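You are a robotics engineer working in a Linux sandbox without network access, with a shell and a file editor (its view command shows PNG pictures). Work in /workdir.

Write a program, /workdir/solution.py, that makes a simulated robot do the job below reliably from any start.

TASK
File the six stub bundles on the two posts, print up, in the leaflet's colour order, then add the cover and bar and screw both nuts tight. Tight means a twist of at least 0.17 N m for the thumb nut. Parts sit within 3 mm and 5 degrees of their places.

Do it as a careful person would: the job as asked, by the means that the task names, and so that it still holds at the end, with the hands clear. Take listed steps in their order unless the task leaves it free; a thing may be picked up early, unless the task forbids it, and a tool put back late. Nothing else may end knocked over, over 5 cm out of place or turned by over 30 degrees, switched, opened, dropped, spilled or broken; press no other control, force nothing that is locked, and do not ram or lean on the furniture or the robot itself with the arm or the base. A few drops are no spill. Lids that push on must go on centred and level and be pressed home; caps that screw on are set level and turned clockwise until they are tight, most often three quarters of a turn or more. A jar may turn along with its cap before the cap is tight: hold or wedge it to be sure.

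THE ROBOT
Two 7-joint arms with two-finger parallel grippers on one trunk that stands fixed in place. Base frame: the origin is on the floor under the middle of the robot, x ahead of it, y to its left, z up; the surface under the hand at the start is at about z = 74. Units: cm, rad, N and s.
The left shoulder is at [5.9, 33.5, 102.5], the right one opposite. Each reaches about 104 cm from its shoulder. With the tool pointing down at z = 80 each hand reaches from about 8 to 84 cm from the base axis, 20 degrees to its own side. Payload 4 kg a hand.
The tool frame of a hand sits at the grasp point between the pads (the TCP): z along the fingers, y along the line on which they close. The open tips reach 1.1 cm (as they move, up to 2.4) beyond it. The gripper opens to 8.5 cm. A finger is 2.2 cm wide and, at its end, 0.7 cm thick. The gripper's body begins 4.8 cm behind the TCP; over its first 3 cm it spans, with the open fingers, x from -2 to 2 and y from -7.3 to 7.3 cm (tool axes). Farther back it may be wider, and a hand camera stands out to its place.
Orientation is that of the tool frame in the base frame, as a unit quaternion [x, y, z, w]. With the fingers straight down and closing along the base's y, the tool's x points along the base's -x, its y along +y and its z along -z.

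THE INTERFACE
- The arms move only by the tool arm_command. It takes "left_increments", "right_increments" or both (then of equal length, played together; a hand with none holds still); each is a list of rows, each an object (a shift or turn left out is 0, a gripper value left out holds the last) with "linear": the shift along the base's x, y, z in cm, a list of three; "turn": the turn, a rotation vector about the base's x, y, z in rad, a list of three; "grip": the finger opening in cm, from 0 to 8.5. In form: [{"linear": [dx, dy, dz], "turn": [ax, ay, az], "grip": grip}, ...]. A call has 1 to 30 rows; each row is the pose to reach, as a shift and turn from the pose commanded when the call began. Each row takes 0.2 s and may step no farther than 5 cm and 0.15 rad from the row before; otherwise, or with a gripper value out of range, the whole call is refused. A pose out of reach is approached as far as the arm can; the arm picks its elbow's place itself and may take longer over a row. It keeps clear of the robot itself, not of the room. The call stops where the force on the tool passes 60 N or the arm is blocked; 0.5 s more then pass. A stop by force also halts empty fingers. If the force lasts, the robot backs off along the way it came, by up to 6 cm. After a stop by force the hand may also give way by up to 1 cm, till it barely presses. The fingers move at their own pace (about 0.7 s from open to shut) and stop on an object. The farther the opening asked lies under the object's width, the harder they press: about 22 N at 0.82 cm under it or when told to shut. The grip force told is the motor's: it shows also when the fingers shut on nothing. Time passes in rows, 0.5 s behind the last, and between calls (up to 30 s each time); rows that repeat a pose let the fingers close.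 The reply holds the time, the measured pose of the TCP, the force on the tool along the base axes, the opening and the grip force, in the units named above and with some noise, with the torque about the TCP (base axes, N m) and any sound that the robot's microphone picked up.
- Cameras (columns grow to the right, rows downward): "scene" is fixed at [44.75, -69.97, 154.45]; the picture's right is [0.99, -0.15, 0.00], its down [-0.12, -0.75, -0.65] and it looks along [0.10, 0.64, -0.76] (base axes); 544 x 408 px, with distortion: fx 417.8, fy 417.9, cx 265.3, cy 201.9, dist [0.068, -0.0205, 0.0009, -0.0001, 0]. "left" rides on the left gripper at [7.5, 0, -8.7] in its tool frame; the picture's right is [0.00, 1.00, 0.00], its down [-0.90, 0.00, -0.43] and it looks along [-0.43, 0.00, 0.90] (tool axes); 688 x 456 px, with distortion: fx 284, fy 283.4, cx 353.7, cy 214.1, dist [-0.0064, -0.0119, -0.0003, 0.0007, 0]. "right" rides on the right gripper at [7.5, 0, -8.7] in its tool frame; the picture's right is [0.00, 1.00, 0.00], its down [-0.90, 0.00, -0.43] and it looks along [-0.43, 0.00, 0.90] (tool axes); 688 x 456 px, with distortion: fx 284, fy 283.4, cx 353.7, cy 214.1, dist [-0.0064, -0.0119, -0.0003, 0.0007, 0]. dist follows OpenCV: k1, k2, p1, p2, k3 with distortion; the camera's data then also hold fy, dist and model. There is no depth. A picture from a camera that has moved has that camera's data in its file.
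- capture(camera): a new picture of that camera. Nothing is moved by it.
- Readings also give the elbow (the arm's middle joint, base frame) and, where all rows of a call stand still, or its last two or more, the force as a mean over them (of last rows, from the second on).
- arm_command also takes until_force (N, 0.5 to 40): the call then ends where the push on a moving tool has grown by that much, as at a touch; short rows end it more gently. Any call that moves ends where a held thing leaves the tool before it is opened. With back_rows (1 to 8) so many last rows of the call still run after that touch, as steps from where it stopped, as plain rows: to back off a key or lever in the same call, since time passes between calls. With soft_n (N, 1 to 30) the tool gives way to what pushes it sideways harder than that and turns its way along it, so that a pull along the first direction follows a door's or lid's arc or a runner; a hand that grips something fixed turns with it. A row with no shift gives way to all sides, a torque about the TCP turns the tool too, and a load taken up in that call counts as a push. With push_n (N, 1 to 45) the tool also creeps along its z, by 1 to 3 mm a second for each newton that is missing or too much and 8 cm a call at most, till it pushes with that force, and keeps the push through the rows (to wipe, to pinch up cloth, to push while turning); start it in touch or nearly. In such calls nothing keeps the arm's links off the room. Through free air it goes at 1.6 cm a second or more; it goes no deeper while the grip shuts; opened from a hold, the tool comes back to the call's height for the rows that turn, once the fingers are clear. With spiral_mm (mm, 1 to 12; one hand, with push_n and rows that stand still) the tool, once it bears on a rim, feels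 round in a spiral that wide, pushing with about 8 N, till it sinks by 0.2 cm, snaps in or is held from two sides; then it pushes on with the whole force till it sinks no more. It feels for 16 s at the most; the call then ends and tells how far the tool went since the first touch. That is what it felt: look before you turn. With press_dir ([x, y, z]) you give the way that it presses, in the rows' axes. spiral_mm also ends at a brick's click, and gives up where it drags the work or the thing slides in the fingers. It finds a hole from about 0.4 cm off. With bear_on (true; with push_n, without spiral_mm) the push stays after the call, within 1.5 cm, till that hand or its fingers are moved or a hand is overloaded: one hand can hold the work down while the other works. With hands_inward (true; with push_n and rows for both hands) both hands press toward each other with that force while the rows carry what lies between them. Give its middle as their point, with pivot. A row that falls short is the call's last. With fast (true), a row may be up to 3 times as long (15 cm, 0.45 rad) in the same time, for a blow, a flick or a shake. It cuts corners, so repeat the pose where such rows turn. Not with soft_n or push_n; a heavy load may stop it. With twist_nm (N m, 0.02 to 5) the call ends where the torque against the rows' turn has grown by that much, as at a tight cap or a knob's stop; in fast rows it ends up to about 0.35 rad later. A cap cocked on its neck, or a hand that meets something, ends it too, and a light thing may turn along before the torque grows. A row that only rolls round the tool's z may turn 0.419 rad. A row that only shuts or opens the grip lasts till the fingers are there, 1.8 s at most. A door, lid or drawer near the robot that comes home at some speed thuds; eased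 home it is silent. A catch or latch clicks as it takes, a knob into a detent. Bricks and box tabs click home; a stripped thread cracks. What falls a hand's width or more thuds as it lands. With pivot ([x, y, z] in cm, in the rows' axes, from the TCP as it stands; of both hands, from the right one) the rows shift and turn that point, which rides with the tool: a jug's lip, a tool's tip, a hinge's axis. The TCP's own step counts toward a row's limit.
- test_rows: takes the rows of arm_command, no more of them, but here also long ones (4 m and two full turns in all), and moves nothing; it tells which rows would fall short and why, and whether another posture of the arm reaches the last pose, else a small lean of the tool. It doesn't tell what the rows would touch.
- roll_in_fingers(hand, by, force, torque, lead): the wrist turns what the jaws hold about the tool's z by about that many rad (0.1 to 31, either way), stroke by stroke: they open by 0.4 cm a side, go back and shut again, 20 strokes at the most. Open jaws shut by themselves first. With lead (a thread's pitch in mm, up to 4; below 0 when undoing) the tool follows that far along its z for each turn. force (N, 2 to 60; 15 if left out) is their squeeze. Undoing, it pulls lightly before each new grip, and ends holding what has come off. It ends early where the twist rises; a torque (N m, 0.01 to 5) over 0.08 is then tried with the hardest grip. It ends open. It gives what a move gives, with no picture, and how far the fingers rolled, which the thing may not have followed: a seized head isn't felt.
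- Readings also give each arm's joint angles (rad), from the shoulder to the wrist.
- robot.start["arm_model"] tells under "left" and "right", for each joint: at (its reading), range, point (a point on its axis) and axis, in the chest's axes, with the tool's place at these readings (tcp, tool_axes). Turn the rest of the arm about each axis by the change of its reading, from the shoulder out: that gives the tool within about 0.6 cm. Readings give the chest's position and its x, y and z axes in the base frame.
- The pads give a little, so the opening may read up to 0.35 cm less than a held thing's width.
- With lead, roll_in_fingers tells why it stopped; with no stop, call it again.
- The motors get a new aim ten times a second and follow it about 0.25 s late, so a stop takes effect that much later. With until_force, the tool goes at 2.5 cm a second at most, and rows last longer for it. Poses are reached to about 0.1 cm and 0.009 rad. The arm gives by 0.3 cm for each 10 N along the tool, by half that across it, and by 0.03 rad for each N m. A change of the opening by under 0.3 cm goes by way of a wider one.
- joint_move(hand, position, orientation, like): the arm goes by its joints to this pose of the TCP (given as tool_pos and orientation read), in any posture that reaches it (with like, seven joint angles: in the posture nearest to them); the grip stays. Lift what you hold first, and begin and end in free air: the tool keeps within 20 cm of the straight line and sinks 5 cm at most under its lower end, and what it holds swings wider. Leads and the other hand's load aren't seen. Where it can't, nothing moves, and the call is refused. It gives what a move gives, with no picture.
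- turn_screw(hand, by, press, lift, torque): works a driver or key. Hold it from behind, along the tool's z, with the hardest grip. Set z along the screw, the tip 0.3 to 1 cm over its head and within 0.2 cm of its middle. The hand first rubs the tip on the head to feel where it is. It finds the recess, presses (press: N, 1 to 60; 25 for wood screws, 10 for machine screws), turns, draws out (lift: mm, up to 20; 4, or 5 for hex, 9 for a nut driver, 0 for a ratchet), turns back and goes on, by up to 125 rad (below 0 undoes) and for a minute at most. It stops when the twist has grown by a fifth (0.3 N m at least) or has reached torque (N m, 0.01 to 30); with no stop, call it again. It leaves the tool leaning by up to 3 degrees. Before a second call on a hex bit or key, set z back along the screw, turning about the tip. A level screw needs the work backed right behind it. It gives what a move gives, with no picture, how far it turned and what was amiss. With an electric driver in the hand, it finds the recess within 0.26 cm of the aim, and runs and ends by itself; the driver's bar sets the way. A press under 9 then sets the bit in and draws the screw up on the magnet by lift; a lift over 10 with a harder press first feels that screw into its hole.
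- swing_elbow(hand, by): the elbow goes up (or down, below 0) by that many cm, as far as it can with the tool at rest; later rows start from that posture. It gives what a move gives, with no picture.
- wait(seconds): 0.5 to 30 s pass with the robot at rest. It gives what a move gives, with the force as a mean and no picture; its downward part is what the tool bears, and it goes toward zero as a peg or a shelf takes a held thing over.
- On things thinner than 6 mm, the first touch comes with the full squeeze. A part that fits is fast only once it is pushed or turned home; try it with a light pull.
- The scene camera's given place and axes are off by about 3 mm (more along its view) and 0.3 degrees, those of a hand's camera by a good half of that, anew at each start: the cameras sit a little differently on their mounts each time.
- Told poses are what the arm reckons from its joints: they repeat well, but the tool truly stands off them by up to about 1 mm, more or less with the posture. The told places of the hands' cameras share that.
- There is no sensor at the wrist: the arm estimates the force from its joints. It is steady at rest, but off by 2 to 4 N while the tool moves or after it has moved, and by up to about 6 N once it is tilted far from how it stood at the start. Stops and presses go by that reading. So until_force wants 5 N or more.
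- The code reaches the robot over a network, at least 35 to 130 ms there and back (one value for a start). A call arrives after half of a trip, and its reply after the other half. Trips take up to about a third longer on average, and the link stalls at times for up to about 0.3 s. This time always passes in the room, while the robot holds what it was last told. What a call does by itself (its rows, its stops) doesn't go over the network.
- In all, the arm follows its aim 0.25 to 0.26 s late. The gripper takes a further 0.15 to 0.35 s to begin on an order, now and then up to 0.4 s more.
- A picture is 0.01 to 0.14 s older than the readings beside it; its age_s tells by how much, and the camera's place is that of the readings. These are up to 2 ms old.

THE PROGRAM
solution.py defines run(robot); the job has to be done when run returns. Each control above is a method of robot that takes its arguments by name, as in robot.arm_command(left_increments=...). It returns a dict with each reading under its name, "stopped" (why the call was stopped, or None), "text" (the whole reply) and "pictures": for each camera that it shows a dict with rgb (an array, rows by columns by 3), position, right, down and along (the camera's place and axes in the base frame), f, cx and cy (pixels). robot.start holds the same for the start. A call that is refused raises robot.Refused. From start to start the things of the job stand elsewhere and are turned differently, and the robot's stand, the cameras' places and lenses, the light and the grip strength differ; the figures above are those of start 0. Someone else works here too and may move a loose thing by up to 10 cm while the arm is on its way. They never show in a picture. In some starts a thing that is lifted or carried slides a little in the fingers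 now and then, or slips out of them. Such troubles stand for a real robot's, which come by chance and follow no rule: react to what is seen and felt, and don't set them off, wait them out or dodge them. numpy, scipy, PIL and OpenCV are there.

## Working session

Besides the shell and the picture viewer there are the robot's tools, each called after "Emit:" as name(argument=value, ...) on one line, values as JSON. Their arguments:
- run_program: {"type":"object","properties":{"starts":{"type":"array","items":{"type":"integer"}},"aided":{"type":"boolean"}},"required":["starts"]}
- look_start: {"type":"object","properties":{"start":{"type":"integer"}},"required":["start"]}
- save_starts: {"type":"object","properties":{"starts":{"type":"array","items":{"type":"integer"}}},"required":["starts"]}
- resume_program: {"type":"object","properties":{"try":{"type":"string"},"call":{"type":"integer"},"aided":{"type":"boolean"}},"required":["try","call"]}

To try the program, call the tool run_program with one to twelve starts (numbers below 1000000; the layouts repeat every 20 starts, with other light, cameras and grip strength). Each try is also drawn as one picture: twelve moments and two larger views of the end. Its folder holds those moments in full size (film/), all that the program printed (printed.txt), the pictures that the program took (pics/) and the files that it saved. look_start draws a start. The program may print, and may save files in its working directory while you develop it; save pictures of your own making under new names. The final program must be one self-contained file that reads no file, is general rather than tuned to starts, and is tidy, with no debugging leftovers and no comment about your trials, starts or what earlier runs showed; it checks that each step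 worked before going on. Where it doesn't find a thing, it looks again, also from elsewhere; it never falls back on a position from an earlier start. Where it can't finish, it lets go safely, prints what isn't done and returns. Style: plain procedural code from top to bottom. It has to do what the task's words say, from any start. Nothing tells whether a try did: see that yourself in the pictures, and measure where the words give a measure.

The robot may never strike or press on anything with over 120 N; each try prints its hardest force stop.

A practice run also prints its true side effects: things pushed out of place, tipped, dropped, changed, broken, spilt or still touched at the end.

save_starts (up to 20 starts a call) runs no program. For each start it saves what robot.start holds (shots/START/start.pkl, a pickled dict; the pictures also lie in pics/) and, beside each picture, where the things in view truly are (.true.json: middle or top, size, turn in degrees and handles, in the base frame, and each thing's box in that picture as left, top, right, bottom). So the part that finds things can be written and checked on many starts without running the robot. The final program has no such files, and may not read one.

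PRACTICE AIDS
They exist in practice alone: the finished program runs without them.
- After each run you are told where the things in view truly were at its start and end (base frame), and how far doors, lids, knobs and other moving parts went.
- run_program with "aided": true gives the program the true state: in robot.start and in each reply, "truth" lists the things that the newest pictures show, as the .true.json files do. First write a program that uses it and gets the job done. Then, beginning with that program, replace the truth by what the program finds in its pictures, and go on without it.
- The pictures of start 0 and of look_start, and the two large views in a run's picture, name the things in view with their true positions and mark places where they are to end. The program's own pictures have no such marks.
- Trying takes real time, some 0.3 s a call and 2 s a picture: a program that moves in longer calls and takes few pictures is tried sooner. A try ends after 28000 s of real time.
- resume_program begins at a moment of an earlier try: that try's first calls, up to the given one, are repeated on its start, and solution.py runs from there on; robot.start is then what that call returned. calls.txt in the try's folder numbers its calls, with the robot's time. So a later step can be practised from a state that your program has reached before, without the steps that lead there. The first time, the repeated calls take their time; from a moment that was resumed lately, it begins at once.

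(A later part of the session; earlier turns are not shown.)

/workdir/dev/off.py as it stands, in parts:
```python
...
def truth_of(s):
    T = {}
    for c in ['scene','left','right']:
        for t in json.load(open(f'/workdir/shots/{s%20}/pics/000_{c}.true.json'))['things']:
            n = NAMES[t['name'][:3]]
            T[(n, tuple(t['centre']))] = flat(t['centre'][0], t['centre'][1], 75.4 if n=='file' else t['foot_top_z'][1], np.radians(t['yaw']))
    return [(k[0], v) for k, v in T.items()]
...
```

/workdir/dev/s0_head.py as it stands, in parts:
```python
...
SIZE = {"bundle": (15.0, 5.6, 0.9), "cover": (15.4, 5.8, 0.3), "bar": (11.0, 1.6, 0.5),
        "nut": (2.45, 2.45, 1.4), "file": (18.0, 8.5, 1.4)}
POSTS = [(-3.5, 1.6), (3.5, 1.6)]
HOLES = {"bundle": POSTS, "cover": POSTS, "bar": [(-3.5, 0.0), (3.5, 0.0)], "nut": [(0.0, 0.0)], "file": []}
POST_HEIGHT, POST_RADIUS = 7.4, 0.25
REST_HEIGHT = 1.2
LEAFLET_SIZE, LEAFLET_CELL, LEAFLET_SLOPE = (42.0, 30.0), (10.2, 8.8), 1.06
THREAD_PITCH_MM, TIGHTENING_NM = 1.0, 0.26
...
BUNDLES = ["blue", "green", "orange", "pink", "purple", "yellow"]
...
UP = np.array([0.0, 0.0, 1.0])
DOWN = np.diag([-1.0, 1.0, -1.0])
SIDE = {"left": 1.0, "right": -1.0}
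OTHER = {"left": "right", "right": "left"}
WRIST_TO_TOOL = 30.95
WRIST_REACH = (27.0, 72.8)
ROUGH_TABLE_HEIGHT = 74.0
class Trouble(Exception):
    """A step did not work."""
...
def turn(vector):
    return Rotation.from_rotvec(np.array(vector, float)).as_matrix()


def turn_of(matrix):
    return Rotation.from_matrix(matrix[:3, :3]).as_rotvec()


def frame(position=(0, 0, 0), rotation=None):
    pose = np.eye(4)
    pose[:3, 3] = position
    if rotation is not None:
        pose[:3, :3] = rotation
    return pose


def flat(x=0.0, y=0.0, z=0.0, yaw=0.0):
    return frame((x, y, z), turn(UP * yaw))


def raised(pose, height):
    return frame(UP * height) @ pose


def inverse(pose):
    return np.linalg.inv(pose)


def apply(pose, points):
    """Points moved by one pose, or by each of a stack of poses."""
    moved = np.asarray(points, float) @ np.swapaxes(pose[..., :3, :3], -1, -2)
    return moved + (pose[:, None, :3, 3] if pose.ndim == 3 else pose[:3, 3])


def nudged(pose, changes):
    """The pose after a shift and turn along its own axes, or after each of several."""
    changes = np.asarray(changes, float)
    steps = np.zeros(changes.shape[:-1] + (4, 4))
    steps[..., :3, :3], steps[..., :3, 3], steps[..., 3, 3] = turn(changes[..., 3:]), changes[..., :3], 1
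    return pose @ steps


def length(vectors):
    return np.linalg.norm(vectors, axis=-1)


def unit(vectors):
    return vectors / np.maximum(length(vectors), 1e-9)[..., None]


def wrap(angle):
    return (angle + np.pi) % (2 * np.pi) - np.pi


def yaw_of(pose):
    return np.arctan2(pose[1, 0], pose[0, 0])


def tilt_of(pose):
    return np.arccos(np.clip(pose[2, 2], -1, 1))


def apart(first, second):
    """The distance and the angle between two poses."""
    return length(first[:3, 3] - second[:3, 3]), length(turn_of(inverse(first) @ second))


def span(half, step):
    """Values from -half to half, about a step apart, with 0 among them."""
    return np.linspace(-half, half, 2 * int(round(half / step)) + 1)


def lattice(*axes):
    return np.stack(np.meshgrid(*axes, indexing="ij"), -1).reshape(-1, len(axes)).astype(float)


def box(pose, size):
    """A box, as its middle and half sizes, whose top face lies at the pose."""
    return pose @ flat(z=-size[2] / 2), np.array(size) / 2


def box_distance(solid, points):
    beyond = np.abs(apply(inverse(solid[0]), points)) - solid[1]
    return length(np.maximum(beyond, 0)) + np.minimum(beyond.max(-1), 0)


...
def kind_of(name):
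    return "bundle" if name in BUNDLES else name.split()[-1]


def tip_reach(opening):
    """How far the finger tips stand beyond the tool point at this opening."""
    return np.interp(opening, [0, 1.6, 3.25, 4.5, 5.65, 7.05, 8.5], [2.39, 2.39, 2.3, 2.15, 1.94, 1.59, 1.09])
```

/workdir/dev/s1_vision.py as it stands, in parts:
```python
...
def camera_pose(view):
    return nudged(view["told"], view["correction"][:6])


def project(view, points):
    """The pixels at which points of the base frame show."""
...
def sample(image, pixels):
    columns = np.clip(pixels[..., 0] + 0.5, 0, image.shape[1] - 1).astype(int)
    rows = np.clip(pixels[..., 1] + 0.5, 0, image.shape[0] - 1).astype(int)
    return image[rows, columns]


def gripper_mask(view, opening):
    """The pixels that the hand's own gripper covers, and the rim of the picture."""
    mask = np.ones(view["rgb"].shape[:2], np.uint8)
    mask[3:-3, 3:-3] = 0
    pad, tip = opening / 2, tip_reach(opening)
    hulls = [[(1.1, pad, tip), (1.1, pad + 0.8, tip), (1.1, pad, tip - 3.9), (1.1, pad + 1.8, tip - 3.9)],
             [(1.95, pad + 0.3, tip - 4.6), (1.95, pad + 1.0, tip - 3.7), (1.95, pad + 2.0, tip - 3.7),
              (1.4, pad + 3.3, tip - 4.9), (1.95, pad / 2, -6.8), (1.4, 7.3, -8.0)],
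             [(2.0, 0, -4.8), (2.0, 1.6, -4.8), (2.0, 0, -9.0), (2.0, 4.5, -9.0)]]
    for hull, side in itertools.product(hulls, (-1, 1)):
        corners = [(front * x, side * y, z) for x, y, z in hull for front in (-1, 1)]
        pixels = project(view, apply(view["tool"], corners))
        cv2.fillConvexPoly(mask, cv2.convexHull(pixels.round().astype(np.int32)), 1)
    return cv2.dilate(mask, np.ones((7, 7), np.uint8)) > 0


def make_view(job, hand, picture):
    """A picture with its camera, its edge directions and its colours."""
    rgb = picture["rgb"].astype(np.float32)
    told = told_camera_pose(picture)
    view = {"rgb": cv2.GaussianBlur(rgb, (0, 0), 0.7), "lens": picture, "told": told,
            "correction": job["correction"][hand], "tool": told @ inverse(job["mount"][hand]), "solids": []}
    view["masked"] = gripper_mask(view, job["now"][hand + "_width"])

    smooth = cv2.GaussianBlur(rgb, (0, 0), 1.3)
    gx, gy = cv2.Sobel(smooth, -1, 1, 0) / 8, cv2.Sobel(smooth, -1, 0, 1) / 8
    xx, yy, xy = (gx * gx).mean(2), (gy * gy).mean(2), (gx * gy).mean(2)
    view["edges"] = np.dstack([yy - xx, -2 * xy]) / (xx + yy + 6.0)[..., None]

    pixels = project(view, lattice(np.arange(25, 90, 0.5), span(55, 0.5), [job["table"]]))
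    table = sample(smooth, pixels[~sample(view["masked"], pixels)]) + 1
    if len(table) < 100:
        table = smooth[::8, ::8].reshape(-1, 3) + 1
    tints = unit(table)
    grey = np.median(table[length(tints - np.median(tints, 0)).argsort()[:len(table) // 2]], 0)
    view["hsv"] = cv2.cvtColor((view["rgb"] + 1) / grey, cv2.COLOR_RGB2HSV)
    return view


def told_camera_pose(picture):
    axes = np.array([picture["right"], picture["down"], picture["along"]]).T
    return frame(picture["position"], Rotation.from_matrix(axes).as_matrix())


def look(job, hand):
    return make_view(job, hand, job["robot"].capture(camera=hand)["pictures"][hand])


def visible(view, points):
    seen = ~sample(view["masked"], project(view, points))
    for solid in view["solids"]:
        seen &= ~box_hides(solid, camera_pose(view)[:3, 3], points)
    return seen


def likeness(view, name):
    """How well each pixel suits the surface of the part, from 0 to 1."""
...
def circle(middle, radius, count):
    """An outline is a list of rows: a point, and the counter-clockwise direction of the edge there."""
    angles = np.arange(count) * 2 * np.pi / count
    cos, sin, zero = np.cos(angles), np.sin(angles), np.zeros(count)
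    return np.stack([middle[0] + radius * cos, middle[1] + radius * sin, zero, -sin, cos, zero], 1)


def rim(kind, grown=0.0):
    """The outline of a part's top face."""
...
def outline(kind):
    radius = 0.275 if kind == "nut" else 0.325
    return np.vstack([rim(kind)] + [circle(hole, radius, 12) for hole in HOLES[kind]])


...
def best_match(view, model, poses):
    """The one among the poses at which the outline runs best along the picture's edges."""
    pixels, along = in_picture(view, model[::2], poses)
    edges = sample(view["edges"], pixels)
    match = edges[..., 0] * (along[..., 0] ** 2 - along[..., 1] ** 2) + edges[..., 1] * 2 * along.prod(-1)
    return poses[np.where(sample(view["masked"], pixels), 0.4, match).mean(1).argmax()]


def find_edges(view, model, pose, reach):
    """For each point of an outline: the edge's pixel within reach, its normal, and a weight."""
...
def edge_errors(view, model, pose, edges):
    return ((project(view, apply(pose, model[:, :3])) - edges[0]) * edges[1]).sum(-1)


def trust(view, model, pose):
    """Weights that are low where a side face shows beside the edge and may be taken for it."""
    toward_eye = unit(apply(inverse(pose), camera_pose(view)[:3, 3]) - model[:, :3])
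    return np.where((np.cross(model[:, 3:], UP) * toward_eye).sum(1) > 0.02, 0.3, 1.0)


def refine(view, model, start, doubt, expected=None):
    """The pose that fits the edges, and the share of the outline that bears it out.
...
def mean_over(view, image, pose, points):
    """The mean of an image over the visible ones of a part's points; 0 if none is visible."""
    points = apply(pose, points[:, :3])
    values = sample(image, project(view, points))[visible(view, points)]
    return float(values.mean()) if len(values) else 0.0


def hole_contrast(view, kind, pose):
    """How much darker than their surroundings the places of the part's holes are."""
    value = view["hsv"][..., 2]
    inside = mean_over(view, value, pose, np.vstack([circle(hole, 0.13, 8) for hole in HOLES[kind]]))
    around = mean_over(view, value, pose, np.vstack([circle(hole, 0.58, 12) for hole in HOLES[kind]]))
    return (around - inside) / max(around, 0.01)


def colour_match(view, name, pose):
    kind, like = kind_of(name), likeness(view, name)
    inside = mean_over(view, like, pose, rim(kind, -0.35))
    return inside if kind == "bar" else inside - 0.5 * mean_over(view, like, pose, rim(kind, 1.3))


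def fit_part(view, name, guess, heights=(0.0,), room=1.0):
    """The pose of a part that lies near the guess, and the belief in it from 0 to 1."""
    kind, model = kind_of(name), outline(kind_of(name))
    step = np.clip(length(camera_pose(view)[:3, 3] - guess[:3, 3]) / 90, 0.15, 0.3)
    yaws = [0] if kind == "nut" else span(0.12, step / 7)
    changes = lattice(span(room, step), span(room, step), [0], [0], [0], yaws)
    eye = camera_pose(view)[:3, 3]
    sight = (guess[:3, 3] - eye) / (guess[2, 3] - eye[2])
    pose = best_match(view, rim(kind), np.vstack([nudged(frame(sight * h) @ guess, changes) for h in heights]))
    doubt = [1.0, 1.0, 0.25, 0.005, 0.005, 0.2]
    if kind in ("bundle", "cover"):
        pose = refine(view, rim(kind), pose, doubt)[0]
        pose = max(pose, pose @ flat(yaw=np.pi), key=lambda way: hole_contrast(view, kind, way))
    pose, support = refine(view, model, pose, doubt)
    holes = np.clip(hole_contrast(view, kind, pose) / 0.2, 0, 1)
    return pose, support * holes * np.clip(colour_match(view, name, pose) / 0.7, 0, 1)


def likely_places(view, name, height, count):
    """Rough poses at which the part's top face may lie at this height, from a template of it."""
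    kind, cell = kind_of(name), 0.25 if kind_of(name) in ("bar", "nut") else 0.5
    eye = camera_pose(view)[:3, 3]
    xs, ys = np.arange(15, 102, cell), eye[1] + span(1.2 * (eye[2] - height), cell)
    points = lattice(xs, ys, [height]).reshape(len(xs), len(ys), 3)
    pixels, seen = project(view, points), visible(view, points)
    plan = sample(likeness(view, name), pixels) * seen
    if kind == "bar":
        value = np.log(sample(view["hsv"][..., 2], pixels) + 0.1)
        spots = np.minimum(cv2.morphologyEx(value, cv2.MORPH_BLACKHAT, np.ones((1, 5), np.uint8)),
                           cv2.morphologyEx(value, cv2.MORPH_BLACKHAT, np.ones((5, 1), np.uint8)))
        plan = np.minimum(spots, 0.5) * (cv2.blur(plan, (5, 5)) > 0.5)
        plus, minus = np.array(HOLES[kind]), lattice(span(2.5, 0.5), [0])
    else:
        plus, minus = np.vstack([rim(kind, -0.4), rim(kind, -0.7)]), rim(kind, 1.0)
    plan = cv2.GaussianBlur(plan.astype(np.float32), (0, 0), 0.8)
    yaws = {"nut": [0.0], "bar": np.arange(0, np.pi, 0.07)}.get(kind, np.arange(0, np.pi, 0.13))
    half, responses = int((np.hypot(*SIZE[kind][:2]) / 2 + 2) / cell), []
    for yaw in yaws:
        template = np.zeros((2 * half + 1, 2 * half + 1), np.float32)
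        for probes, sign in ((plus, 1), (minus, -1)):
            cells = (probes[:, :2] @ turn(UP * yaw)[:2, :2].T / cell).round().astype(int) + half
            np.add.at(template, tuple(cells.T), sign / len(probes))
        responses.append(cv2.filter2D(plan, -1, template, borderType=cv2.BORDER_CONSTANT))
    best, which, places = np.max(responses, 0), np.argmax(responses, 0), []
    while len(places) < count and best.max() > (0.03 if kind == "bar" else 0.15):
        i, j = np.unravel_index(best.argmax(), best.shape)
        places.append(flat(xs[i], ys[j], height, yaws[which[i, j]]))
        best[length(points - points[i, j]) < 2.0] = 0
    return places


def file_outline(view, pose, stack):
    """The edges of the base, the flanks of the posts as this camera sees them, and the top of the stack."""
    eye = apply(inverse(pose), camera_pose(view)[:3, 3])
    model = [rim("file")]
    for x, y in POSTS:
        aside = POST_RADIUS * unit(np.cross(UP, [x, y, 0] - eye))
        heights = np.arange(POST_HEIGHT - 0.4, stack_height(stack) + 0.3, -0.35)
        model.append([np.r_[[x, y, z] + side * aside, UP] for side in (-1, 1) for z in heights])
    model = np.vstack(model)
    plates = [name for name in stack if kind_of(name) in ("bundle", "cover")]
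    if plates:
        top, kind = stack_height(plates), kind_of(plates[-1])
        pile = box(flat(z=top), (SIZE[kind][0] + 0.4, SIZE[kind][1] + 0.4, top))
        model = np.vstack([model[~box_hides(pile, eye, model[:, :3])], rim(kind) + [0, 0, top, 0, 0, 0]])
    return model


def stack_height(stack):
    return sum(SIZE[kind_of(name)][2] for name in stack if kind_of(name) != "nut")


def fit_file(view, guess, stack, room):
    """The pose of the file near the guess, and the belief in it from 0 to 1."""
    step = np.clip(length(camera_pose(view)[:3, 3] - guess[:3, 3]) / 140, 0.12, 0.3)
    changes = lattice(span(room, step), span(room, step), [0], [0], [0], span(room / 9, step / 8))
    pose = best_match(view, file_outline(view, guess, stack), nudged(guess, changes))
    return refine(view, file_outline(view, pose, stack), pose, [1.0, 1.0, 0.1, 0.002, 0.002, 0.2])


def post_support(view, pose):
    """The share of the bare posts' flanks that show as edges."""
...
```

View /workdir/tmp/a.png

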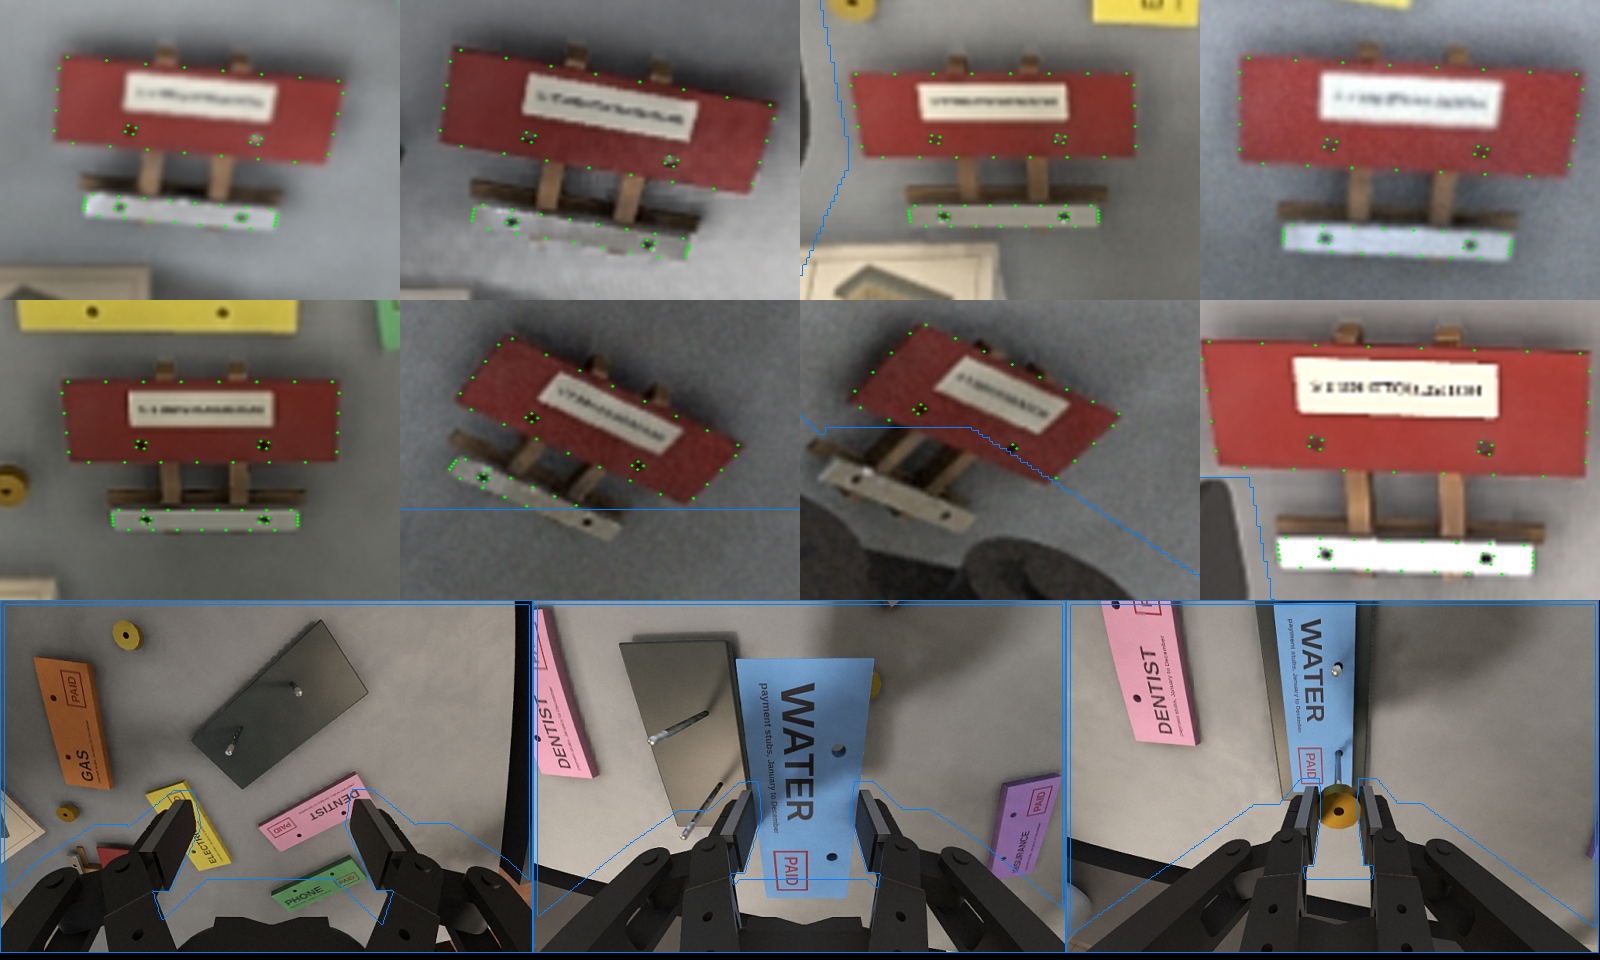

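```bash
cd /workdir/dev; python3 - <<'EOF'
s=open('s1_vision.py').read()
a=s.index("    hulls = [[(1.1"); b=s.index("    for hull, side in")
s=s[:a]+'''    hulls = [[(1.1, pad, tip), (1.1, pad + 0.8, tip), (1.1, pad, tip - 3.9), (0.8, pad + 1.9, tip - 3.9)],
             [(1.95, pad - 0.1, tip - 4.5), (1.95, pad + 1.2, tip - 4.5), (1.35, pad + 2.9, tip - 4.6),
              (1.95, pad / 3 + 0.6, -6.2), (1.35, 7.0, -7.0)],
             [(2.0, 0, -5.45), (2.0, 1.5, -5.45), (2.0, 0, -8.0), (2.0, 4.5, -8.0)]]
'''+s[b:]
s=s.replace("np.ones((7, 7), np.uint8)) > 0","np.ones((5, 5), np.uint8)) > 0")
a=s.index("    gx, gy = cv2.Sobel(smooth"); b=s.index("    pixels = project(view, lattice(np.arange(25")
s=s[:a]+'''    view["edges"] = edge_directions(smooth)

'''+s[b:]
s=s.replace('''def make_view(''','''def edge_directions(image):
    """Cosine and sine of twice the edge's direction at each pixel; near 0 where there is no edge."""
    gx, gy = cv2.Sobel(image, -1, 1, 0) / 8, cv2.Sobel(image, -1, 0, 1) / 8
    xx, yy, xy = (gx * gx).mean(2), (gy * gy).mean(2), (gx * gy).mean(2)
    return np.dstack([yy - xx, -2 * xy]) / (xx + yy + 6.0)[..., None]


def make_view(''')
a=s.index("def hole_contrast"); b=s.index("def colour_match")
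s=s[:a]+'''def marks(view, kind, pose):
    """How clearly the cover's white label, or another part's dark holes, show where they belong."""
    if kind == "cover":
        label = lattice(span(3.4, 0.4), [-1.9, -0.4], [0])
        return 0.3 * mean_over(view, view["hsv"][..., 1] < 0.3, pose, label)
    value = view["hsv"][..., 2]
    inside = mean_over(view, value, pose, np.vstack([circle(hole, 0.13, 8) for hole in HOLES[kind]]))
    around = mean_over(view, value, pose, np.vstack([circle(hole, 0.58, 12) for hole in HOLES[kind]]))
    return (around - inside) / max(around, 0.01)


'''+s[b:]
s=s.replace("hole_contrast(view, kind, way)","marks(view, kind, way)").replace("holes = np.clip(hole_contrast(view, kind, pose) / 0.2, 0, 1)","marked = np.clip(marks(view, kind, pose) / 0.2, 0, 1)").replace("support * holes *","support * marked *")
a=s.index("def likely_places"); b=s.index("def file_outline")
s=s[:a]+'''def likely_places(view, name, height, count):
    """Rough poses at which the part's top face may lie at this height, by its colour and outline."""
    kind, cell = kind_of(name), 0.25 if kind_of(name) in ("bar", "nut") else 0.5
    eye = camera_pose(view)[:3, 3]
    xs, ys = np.arange(15, 102, cell), eye[1] + span(1.2 * (eye[2] - height), cell)
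    points = lattice(xs, ys, [height]).reshape(len(xs), len(ys), 3).swapaxes(0, 1)
    pixels, seen = project(view, points), visible(view, points)
    colour = cv2.GaussianBlur(sample(likeness(view, name), pixels) * seen, (0, 0), 0.8)
    if colour.sum() * cell ** 2 < 0.3 * SIZE[kind][0] * SIZE[kind][1]:
        return []
    edges = edge_directions(cv2.GaussianBlur(sample(view["rgb"], pixels), (0, 0), 0.8) * 0.12 / cell)
    edges = edges * seen[..., None]
    model, half = rim(kind), int((np.hypot(*SIZE[kind][:2]) / 2 + 2) / cell)
    yaws = [0.0] if kind == "nut" else np.arange(0, np.pi, cell / 3.5)
    responses = np.zeros((len(yaws),) + colour.shape, np.float32)
    for response, yaw in zip(responses, yaws):
        twice = 2 * (np.arctan2(model[:, 4], model[:, 3]) + yaw)
        probes = [(colour, rim(kind, -0.5), 1.0), (colour, rim(kind, 1.0), 0.0 if kind == "bar" else -1.0),
                  (edges[..., 0], model, np.cos(twice)), (edges[..., 1], model, np.sin(twice))]
        for image, where, weight in probes[:2] if kind in ("bundle", "cover") else probes:
            template = np.zeros((2 * half + 1, 2 * half + 1), np.float32)
            cells = (apply(flat(yaw=yaw), where[:, :3]) / cell).round().astype(int) + half
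            np.add.at(template, (cells[:, 1], cells[:, 0]), weight / len(where))
            response += cv2.filter2D(image, -1, template, borderType=cv2.BORDER_CONSTANT)
    best, places = responses.max(0), []
    while len(places) < count and best.max() > 0.3:
        at = np.unravel_index(best.argmax(), best.shape)
        places.append(flat(*points[at], yaws[responses[:, at[0], at[1]].argmax()]))
        best[length(points - points[at]) < 2.0] = 0
    return places


'''+s[b:]
s+='''def read_leaflet(view, table):
    """The leaflet's pose, at the middle of its lower edge, and its colour order; None if it can't be read."""
    darkest = view["rgb"].min(2) + 1
    paper = cv2.morphologyEx(darkest, cv2.MORPH_CLOSE, np.ones((61, 61), np.uint8))
    ink = cv2.GaussianBlur(np.minimum(1 - darkest / paper, 0.5) * ~view["masked"], (0, 0), 2.5)
    across, up = LEAFLET_CELL
    cells = np.array([((column - 1.5) * across, 5.0 + (2 - row) * up, 0) for row in range(3) for column in range(4)])
    drawn = (cells[:, None] + [(-2, 0.8, 0), (2, -0.4, 0), (0, -1.5, 0)]).reshape(-1, 3)
    blank = (cells[:, None] + [(0.5, 3.4, 0), (-3.5, -3.6, 0), (4.3, 1.4, 0)]).reshape(-1, 3)
    best, pose = -1.0, None
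    for yaw in span(0.6, 0.05) - np.pi / 2:
        sloped = flat(yaw=yaw) @ frame(rotation=turn([LEAFLET_SLOPE, 0, 0]))
        feet = lattice(np.arange(65, 110, 0.7), span(55, 0.7), [table])
        inked, bare = (sample(ink, project(view, feet[:, None] + apply(sloped, spots))) for spots in (drawn, blank))
        score = inked.mean(1) - bare.mean(1)
        if score.max() > best:
            best, pose = score.max(), frame(feet[score.argmax()]) @ sloped

    white = np.median(sample(view["rgb"], project(view, apply(pose, blank))), 0)
    page = dict(view, hsv=cv2.cvtColor((view["rgb"] + 1) / white, cv2.COLOR_RGB2HSV))
    slab = apply(flat(y=0.45, yaw=-0.3), lattice(span(2.0, 0.4), span(0.5, 0.25), [0]))
    shares = np.array([[mean_over(page, likeness(page, name), pose, cell + slab) for name in BUNDLES]
                       for cell in cells[1:7]])
    order = [BUNDLES[i] for i in shares.argmax(1)]
    return (pose, order) if sorted(order) == BUNDLES and shares.max(1).min() > 0.4 else None


'''
open('s1_vision.py','w').write(s)
s=open('s0_head.py').read()
s=s.replace("WRIST_TO_TOOL = 30.95\n","UPPER_ARM, FOREARM, WRIST_TO_TOOL = 42.08, 31.44, 30.95\n")
open('s0_head.py','w').write(s)
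EOF
cat > s2_motion.py <<'EOF'
# ---------------------------------------------------------------- reach and room

def tool(job, hand):
    now = job["now"]
    return frame(now[hand + "_tool_pos"], Rotation.from_quat(now[hand + "_orientation"]).as_matrix())


def tool_pose(position, yaw, lean=(0, 0, 0)):
    return frame(position, turn(lean) @ turn(UP * yaw) @ DOWN)


def lean_and_yaw(pose):
    axis = np.cross(-UP, pose[:3, 2])
    lean = unit(axis) * np.arctan2(length(axis), -pose[2, 2])
    return lean, yaw_of(turn(-lean) @ pose[:3, :3] @ DOWN)


def wrist_way(job, hand, pose):
    """From the shoulder to the wrist, with the tool at this pose."""
    return pose[..., :3, 3] - WRIST_TO_TOOL * pose[..., :3, 2] - job["shoulder"][hand]


def bearing(job, hand, point):
    way = point - job["shoulder"][hand]
    return np.arctan2(way[1], way[0])


def wrist_posture(job, hand, pose):
    """With the elbow up: the sine of the wrist's downward bend, and the hand's roll from mid-range."""
    way = wrist_way(job, hand, pose)
    cosine = (way @ way + FOREARM ** 2 - UPPER_ARM ** 2) / (2 * length(way) * FOREARM)
    aside = unit(np.cross(UP, way))
    hinge = np.cross(turn(aside * np.arccos(np.clip(cosine, -1, 1))) @ unit(way), pose[:3, 2])
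    return hinge @ aside, np.arctan2(hinge @ pose[:3, 0], -hinge @ pose[:3, 1])


def reachable(job, hand, pose):
    if not WRIST_REACH[0] < length(wrist_way(job, hand, pose)) <= WRIST_REACH[1]:
        return False
    bend, roll = wrist_posture(job, hand, pose)
    return bend > 0.3 and abs(roll) < 2.85


def within_reach(job, hand, pose, pivot=(0, 0, 2.0)):
    """The pose, leaned outward about a point of the tool by as much as the arm's length calls for."""
    point = apply(pose, pivot)
    for _ in range(250):
        way = wrist_way(job, hand, pose)
        if length(way) <= WRIST_REACH[1]:
            break
        pose = frame(point, turn(0.004 * unit(np.cross(way, UP)))) @ frame(-point) @ pose
    return pose


def solids_of(job, name):
    pose = job["things"][name]
    if name == "leaflet":
        return [box(pose @ flat(y=LEAFLET_SIZE[1] / 2), (LEAFLET_SIZE[0] + 1, LEAFLET_SIZE[1] + 1, 0.4))]
    if name == "rest":
        rails = [box(pose @ flat(x=x), (1.0, 12.0, REST_HEIGHT)) for x in (-2, 2)]
        return rails + [box(pose @ flat(y=4.3, z=-0.6), (12.0, 1.0, 0.6))]
    solids = [box(pose, SIZE[kind_of(name)])]
    if name == "file":
        pile = stack_height(job["stack"])
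        solids += [box(pose @ flat(z=pile), SIZE["cover"][:2] + (pile + 0.1,))]
        solids += [box(pose @ flat(x, y, POST_HEIGHT), (2.5 if post in job["nutted"] else 0.6,) * 2 + (POST_HEIGHT,))
                   for post, (x, y) in enumerate(POSTS)]
    return solids


def obstacles(job, *left_out):
    return [solid for name in job["things"] if name not in left_out for solid in solids_of(job, name)]


def hand_balls(opening, load=None):
    """Balls (x, y, z, radius), in the tool's frame, that fill the hand, its camera and what it holds."""
    pad, tip = opening / 2, tip_reach(opening)
    half = [(x, pad + 0.35, tip - 0.35 - back, 0.35) for x in (-0.75, 0, 0.75) for back in (0, 0.7, 1.4)]
    half += [(0, pad + 0.9, tip - 3.0, 1.1), (0, pad + 1.4, tip - 5.2, 1.7), (0, 0.6 * pad + 2.7, -6.5, 2.0),
             (5.5, 2.5, -15, 3.0)]
    balls = half + [(x, -y, z, radius) for x, y, z, radius in half]
    balls += [(0, 0, -8.5, 3.7), (0, 0, -13, 4.8), (0, 0, -19, 4.8), (0, 0, -25, 5.0), (8, 0, -9.9, 3.2),
              (-5, 0, -12, 2.8)]
    if load:
        kind = kind_of(load["name"])
        radius = SIZE[kind][2] / 2
        balls += [(*point, radius) for point in apply(load["held"], rim(kind)[::2, :3] - UP * radius)]
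    return np.array(balls)


def clearance(solids, balls, poses):
    middles = apply(poses, balls[:, :3])
    return min([(box_distance(solid, middles) - balls[:, 3]).min() for solid in solids], default=99.0)


# ---------------------------------------------------------------- moving

def send(job, hand, rows, **options):
    job["now"] = job["robot"].arm_command(**{hand + "_increments": rows}, **options)
    return job["now"]["stopped"]


def holding(job):
    load = job["load"]
    return bool(load) and job["now"][load["hand"] + "_width"] > load["width"] - 0.3


def path(job, hand, corners, step=4.5):
    """Tool poses, a row apart, from the present one through the corners; the hand rolls the way it can."""
    start, poses = tool(job, hand), []
    roll = -SIDE[hand] * job["now"][hand + "_joint angles"][6]
    roll += wrap(wrist_posture(job, hand, start)[1] - roll)
    for goal in corners:
        (lean, yaw), (new_lean, new_yaw) = lean_and_yaw(start), lean_and_yaw(goal)
        way, swing = goal[:3, 3] - start[:3, 3], wrap(new_yaw - yaw)
        if abs(swing) > 0.1 or length(way[:2]) > 3:
            new_roll = wrist_posture(job, hand, goal)[1]
            needed = new_roll - roll + bearing(job, hand, goal[:3, 3]) - bearing(job, hand, start[:3, 3])
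            swing, roll = needed + wrap(swing - needed), new_roll
        count = int(max(length(way) / step, (abs(swing) + length(new_lean - lean)) / 0.14)) + 1
        poses += [tool_pose(start[:3, 3] + share * way, yaw + share * swing, lean + share * (new_lean - lean))
                  for share in np.arange(1, count + 1) / count]
        start = goal
    return poses


def follow(job, hand, poses, grip=None, touch=None):
    """Go through the poses. With touch (N), stop at a touch and tell whether there was one."""
    options = {"until_force": touch} if touch else {}
    for first in range(0, len(poses), 21):
        start = tool(job, hand) if first == 0 else poses[first - 1]
        rows = [{"linear": (pose[:3, 3] - start[:3, 3]).tolist(), "turn": turn_of(pose @ inverse(start)).tolist()}
                for pose in poses[first:first + 21]]
        if grip is not None and first == 0:
            rows[0]["grip"] = float(grip)
        stopped = send(job, hand, rows, **options)
        if job["load"] and not holding(job):
            raise Trouble("it left the fingers")
        if stopped and not touch:
            raise Trouble(stopped)
        if stopped:
            return True
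    return False


def move(job, hand, goal, step=4.5, grip=None, touch=None):
    return follow(job, hand, path(job, hand, [goal], step), grip, touch)


def above_everything(job, hand, pose):
    """The pose, raised till the hand and its load would pass over the posts."""
    balls = hand_balls(4.0, job["load"])
    lowest = (apply(pose, balls[:, :3])[:, 2] - balls[:, 3]).min()
    top = job["table"] + SIZE["file"][2] + POST_HEIGHT
    return within_reach(job, hand, raised(pose, max(0.0, top + 1.6 - lowest)))


def travel(job, hand, goal, grip=None):
    """Go to the goal by the first route that keeps clear of the known things, and come to rest."""
    start = tool(job, hand)
    first, last = above_everything(job, hand, start), above_everything(job, hand, goal)
    inward = [frame(-unit(wrist_way(job, hand, pose) * [1, 1, 0]) * 12 + 3 * UP) @ pose for pose in (first, last)]
    solids = obstacles(job, job["load"] and job["load"]["name"])
    balls = hand_balls(max(job["now"][hand + "_width"], grip or 0), job["load"])
    enough = min(1.5, clearance(solids, balls, np.array([start, goal])) - 0.1)
    routes = [[goal], [first, goal], [last, goal], [first, last, goal], [first, *inward, last, goal]]
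    route = max(routes, key=lambda way: min(enough, clearance(solids, balls, np.array(path(job, hand, way, 1.0)))))
    follow(job, hand, path(job, hand, route) + [goal], grip)
    if apart(tool(job, hand), goal)[0] > 1.0 or apart(tool(job, hand), goal)[1] > 0.06:
        raise Trouble("the %s arm fell short of its goal" % hand)


def centre_on(job, hand, goal):
    """Repeat a small move till the finger tips stand where the goal has them."""
    for _ in range(5):
        move(job, hand, goal, step=2.0)
        off = apply(tool(job, hand), (0, 0, 2)) - apply(goal, (0, 0, 2))
        if length(off[:2]) < 0.035 and apart(tool(job, hand), goal)[1] < 0.008:
            return


def set_grip(job, hand, opening):
    send(job, hand, [{"grip": float(opening)}])


def rise(job, hand):
    pose = tool(job, hand)
    if apart(pose, above_everything(job, hand, pose))[0] > 0.5:
        follow(job, hand, path(job, hand, [within_reach(job, hand, raised(pose, 1.0)),
                                           above_everything(job, hand, pose)]))


def park(job, hand):
    place = job["shoulder"][hand] + [30, SIDE[hand] * 16, 0]
    if length(tool(job, hand)[:3, 3] - place) > 3:
        rise(job, hand)
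        roll = np.clip(-SIDE[hand] * job["now"][hand + "_joint angles"][6], -2.4, 2.4)
        travel(job, hand, tool_pose(place, bearing(job, hand, place) + np.pi + roll))


EOF
cat > s3_plan.py <<'EOF'
# ---------------------------------------------------------------- choosing grasps and places

def opening_for(kind):
    return SIZE[kind][1] + 1.5


def on_table(job, name, pose):
    return tilt_of(pose) < 0.03 and pose[2, 3] - SIZE[kind_of(name)][2] < job["table"] + 0.2


def grasp_of(kind, lying, yaw, pitch=0.0, roll=0.0, shift=0.0):
    """The tool's pose in a part's frame: across its width, with the tips level with its underside."""
    width, thickness = SIZE[kind][1:]
    rotation = turn([roll, 0, 0]) @ turn([0, pitch, 0]) @ DOWN
    height = 1.1 * abs(rotation[2, 0]) + abs(rotation[2, 1]) * (width / 2 + 0.7 if lying else -width / 2)
    height += {"bundle": 0.1, "nut": 0.2}.get(kind, 0.03) if lying else -0.08
    tips = (shift - 0.8 * np.clip(pitch / 0.3, -1, 1), 0, height - thickness)
    return flat(yaw=yaw) @ frame(tips, rotation) @ flat(z=-tip_reach(width))


def grasp_yaws(kind):
    return np.arange(12) * np.pi / 6 if kind == "nut" else [0.0, np.pi]


def grasp_room(job, name, pose):
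    """The room that the open hand has at this pose, and on its way there."""
    balls = hand_balls(opening_for(kind_of(name)))
    way = np.array([pose @ flat(z=-back) for back in (0, 1, 3, 6, 9)])
    bulky = balls[balls[:, 3] > 1.5]
    over_table = (apply(pose, bulky[:, :3])[:, 2] - bulky[:, 3]).min() - job["table"]
    return min(clearance(obstacles(job, name), balls, way), over_table - 1.0,
               clearance(obstacles(job, name), bulky, way) - 0.5)


def seats(job, name):
    """Where the part may end, in the file's frame, each with the post that a nut would take."""
    kind = kind_of(name)
    top = stack_height(job["stack"]) + SIZE[kind][2]
    if kind == "nut":
        return [(flat(x, y, top, yaw), post) for post, (x, y) in enumerate(POSTS) for yaw in grasp_yaws(kind)
                if post not in job["nutted"]]
    if kind == "bar":
        return [(flat(0, POSTS[0][1], top, yaw), None) for yaw in (0, np.pi)]
    return [(flat(z=top), None)]


def over_posts(job, hand, name, held, seat, gap):
    """The tool's pose that brings the held part's underside this far above the tips of the posts."""
    thickness = SIZE[kind_of(name)][2]
    part = job["things"]["file"] @ raised(seat, POST_HEIGHT + gap + thickness - seat[2, 3])
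    return within_reach(job, hand, part @ inverse(held), apply(held, -UP * thickness))


def choose_seat(job, hand, name, held, start):
    """The seat that this hand can bring the part to with the least turning; None if there is none."""
    options = []
    for seat, post in seats(job, name):
        if length(apply(job["things"]["file"], seat[:3, 3]) - job["shoulder"][hand]) > WRIST_REACH[1] + 6:
            continue
        pose = over_posts(job, hand, name, held, seat, 0.3)
        tilt = tilt_of(pose @ held)
        if (tilt < (0.06 if kind_of(name) == "nut" else 0.02) and reachable(job, hand, pose)
                and clearance(solids_of(job, "leaflet"), hand_balls(7.0), np.array([pose, raised(pose, -7)])) > 0.3):
            turning = abs(wrist_posture(job, hand, pose)[1] - wrist_posture(job, hand, start)[1])
            options.append((turning + 30 * tilt + 0.3 * wrist_posture(job, hand, pose)[1] ** 2, seat, post))
    return min(options, key=lambda option: option[0])[1:] if options else None


def choose_grasp(job, name):
    """The hand and the tool's pose to take a part with: upright and fit for filing it, if that can be."""
    kind, part = kind_of(name), job["things"][name]
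    lying = on_table(job, name, part)
    steepest = (SIZE[kind][2] - 0.25 if lying else REST_HEIGHT - 0.2) / (SIZE[kind][1] + 0.8)
    slants = lattice(span(0.84, 0.06), [0] if kind == "nut" else span(steepest, 0.03),
                     {"nut": [0], "bar": [0]}.get(kind, span(4.4, 2.2)))
    costs = np.abs(slants) @ [3.0, 12.0, 0.25]
    best = (np.inf, None, None)
    for cost, slant in zip(np.sort(costs), slants[costs.argsort()]):
        if cost > 0 and cost + 3 > best[0]:
            break
        slanted = grasp_of(kind, lying, 0.0, *slant)
        for hand, yaw in itertools.product(SIDE, grasp_yaws(kind)):
            pose = part @ flat(yaw=yaw) @ slanted
            if not reachable(job, hand, pose):
                continue
            room = grasp_room(job, name, pose)
            total = cost + 0.1 * wrist_posture(job, hand, pose)[1] ** 2 + 40 * max(0.0, 0.25 - room)
            total += 0.2 * (hand != job["hand"])
            if cost > 0 or not choose_seat(job, hand, name, inverse(pose) @ part, pose):
                total += 3
            if room > -0.1 and total < best[0]:
                best = (total, hand, pose)
    if best[1] is None:
        raise Trouble("no hand can get at it")
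    return best[1:]


def free_places(job, name):
    """Poses for the part on bare table, within the area that the things were found in, and their room."""
    kind = kind_of(name)
    spots = [spot for spot in lattice(np.arange(30, 75, 2.0), span(46, 2.0))
             if cv2.pointPolygonTest(job["area"], tuple(spot), True) > 1.0]
    poses = np.array([flat(z=job["table"] + SIZE[kind][2], yaw=yaw) for yaw in np.arange(12) * np.pi / 6])
    poses = np.repeat(poses[None], len(spots), 0)
    poses[:, :, :2, 3] = np.array(spots)[:, None]
    poses = poses.reshape(-1, 4, 4)
    face = apply(poses, lattice(span(SIZE[kind][0] / 2, 1.8), span(SIZE[kind][1] / 2, 1.5), [0]))
    room = np.min([box_distance(solid, face).min(1) for solid in obstacles(job, name)], 0)
    return poses[room > 1.5], room[room > 1.5]


def choose_place(job, load, shunned):
    """The tool's pose to set the load down so that a hand can take it upright and file it."""
    hand, name, kind = load["hand"], load["name"], kind_of(load["name"])
    start = tool(job, hand)
    places, room = free_places(job, name)
    poses = places @ inverse(load["held"])
    turning = np.abs(wrap(np.arctan2(poses[:, 1, 1], poses[:, 0, 1]) - np.arctan2(start[1, 1], start[0, 1])))
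    costs = (length(poses[:, :3, 3] - start[:3, 3]) + length(places[:, :3, 3] - job["things"]["file"][:3, 3])
             + 12 * turning + 15 * np.maximum(0, 4.5 - room))
    for place, pose in zip(places[costs.argsort()], poses[costs.argsort()]):
        if not reachable(job, hand, raised(pose, 3)) or any(apart(pose, other)[0] < 10 for other in shunned):
            continue
        for taker, yaw in itertools.product(SIDE, (0, np.pi)):
            grasp = grasp_of(kind, True, yaw)
            taking = place @ grasp
            if (length(wrist_way(job, taker, taking)) < WRIST_REACH[1] - 2 and reachable(job, taker, taking)
                    and abs(wrist_posture(job, taker, taking)[1]) < 2.5 and grasp_room(job, name, taking) > 0.7
                    and grasp_room(job, name, pose) > 0.5 and choose_seat(job, taker, name, inverse(grasp), taking)):
                return pose
    raise Trouble("there is no free place to set it down")


EOF
cat > s4_look.py <<'EOF'
# ---------------------------------------------------------------- finding things

def take_over(job, hand):
    """Make this hand the working one, with the other out of its way."""
    park(job, OTHER[hand])
    job["hand"] = hand


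def look_past(job, hand, *names):
    """A new view in which whatever lies behind the named things is ignored."""
    view = look(job, hand)
    view["solids"] = [solid for name in names if name in job["things"] for solid in solids_of(job, name)]
    return view


def find_leaflet(job):
    """Read the colour order, from as many places as it takes."""
    for hand, x, y, z, yaw in (("right", 64, -12, 108, 0.0), ("left", 64, 12, 108, 0.0), ("right", 68, -22, 104, -0.3),
                               ("left", 68, 22, 104, 0.3), ("right", 58, -5, 110, 0.0), ("left", 70, 0, 104, -0.1)):
        take_over(job, hand)
        travel(job, hand, tool_pose((x, y, z), yaw, turn(UP * yaw) @ [0, -0.78, 0]))
        reading = read_leaflet(look(job, hand), job["table"])
        if reading:
            job["things"]["leaflet"] = reading[0]
            return reading[1]
    raise Trouble("the leaflet could not be read")


def levels(job, name):
    """The heights at which the part's top face may be, the likelier first."""
    kind = kind_of(name)
    lying = job["table"] + SIZE[kind][2]
    return [lying + REST_HEIGHT, lying] if kind in ("cover", "bar") else [lying]


def sightings(job, view, name):
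    """The poses at which this view may show the thing, each with the belief in it."""
    found = []
    for height in levels(job, name):
        for guess in likely_places(view, name, height, {"nut": 4, "bar": 6, "file": 3}.get(kind_of(name), 1)):
            if name != "file":
                found.append(fit_part(view, name, guess))
                continue
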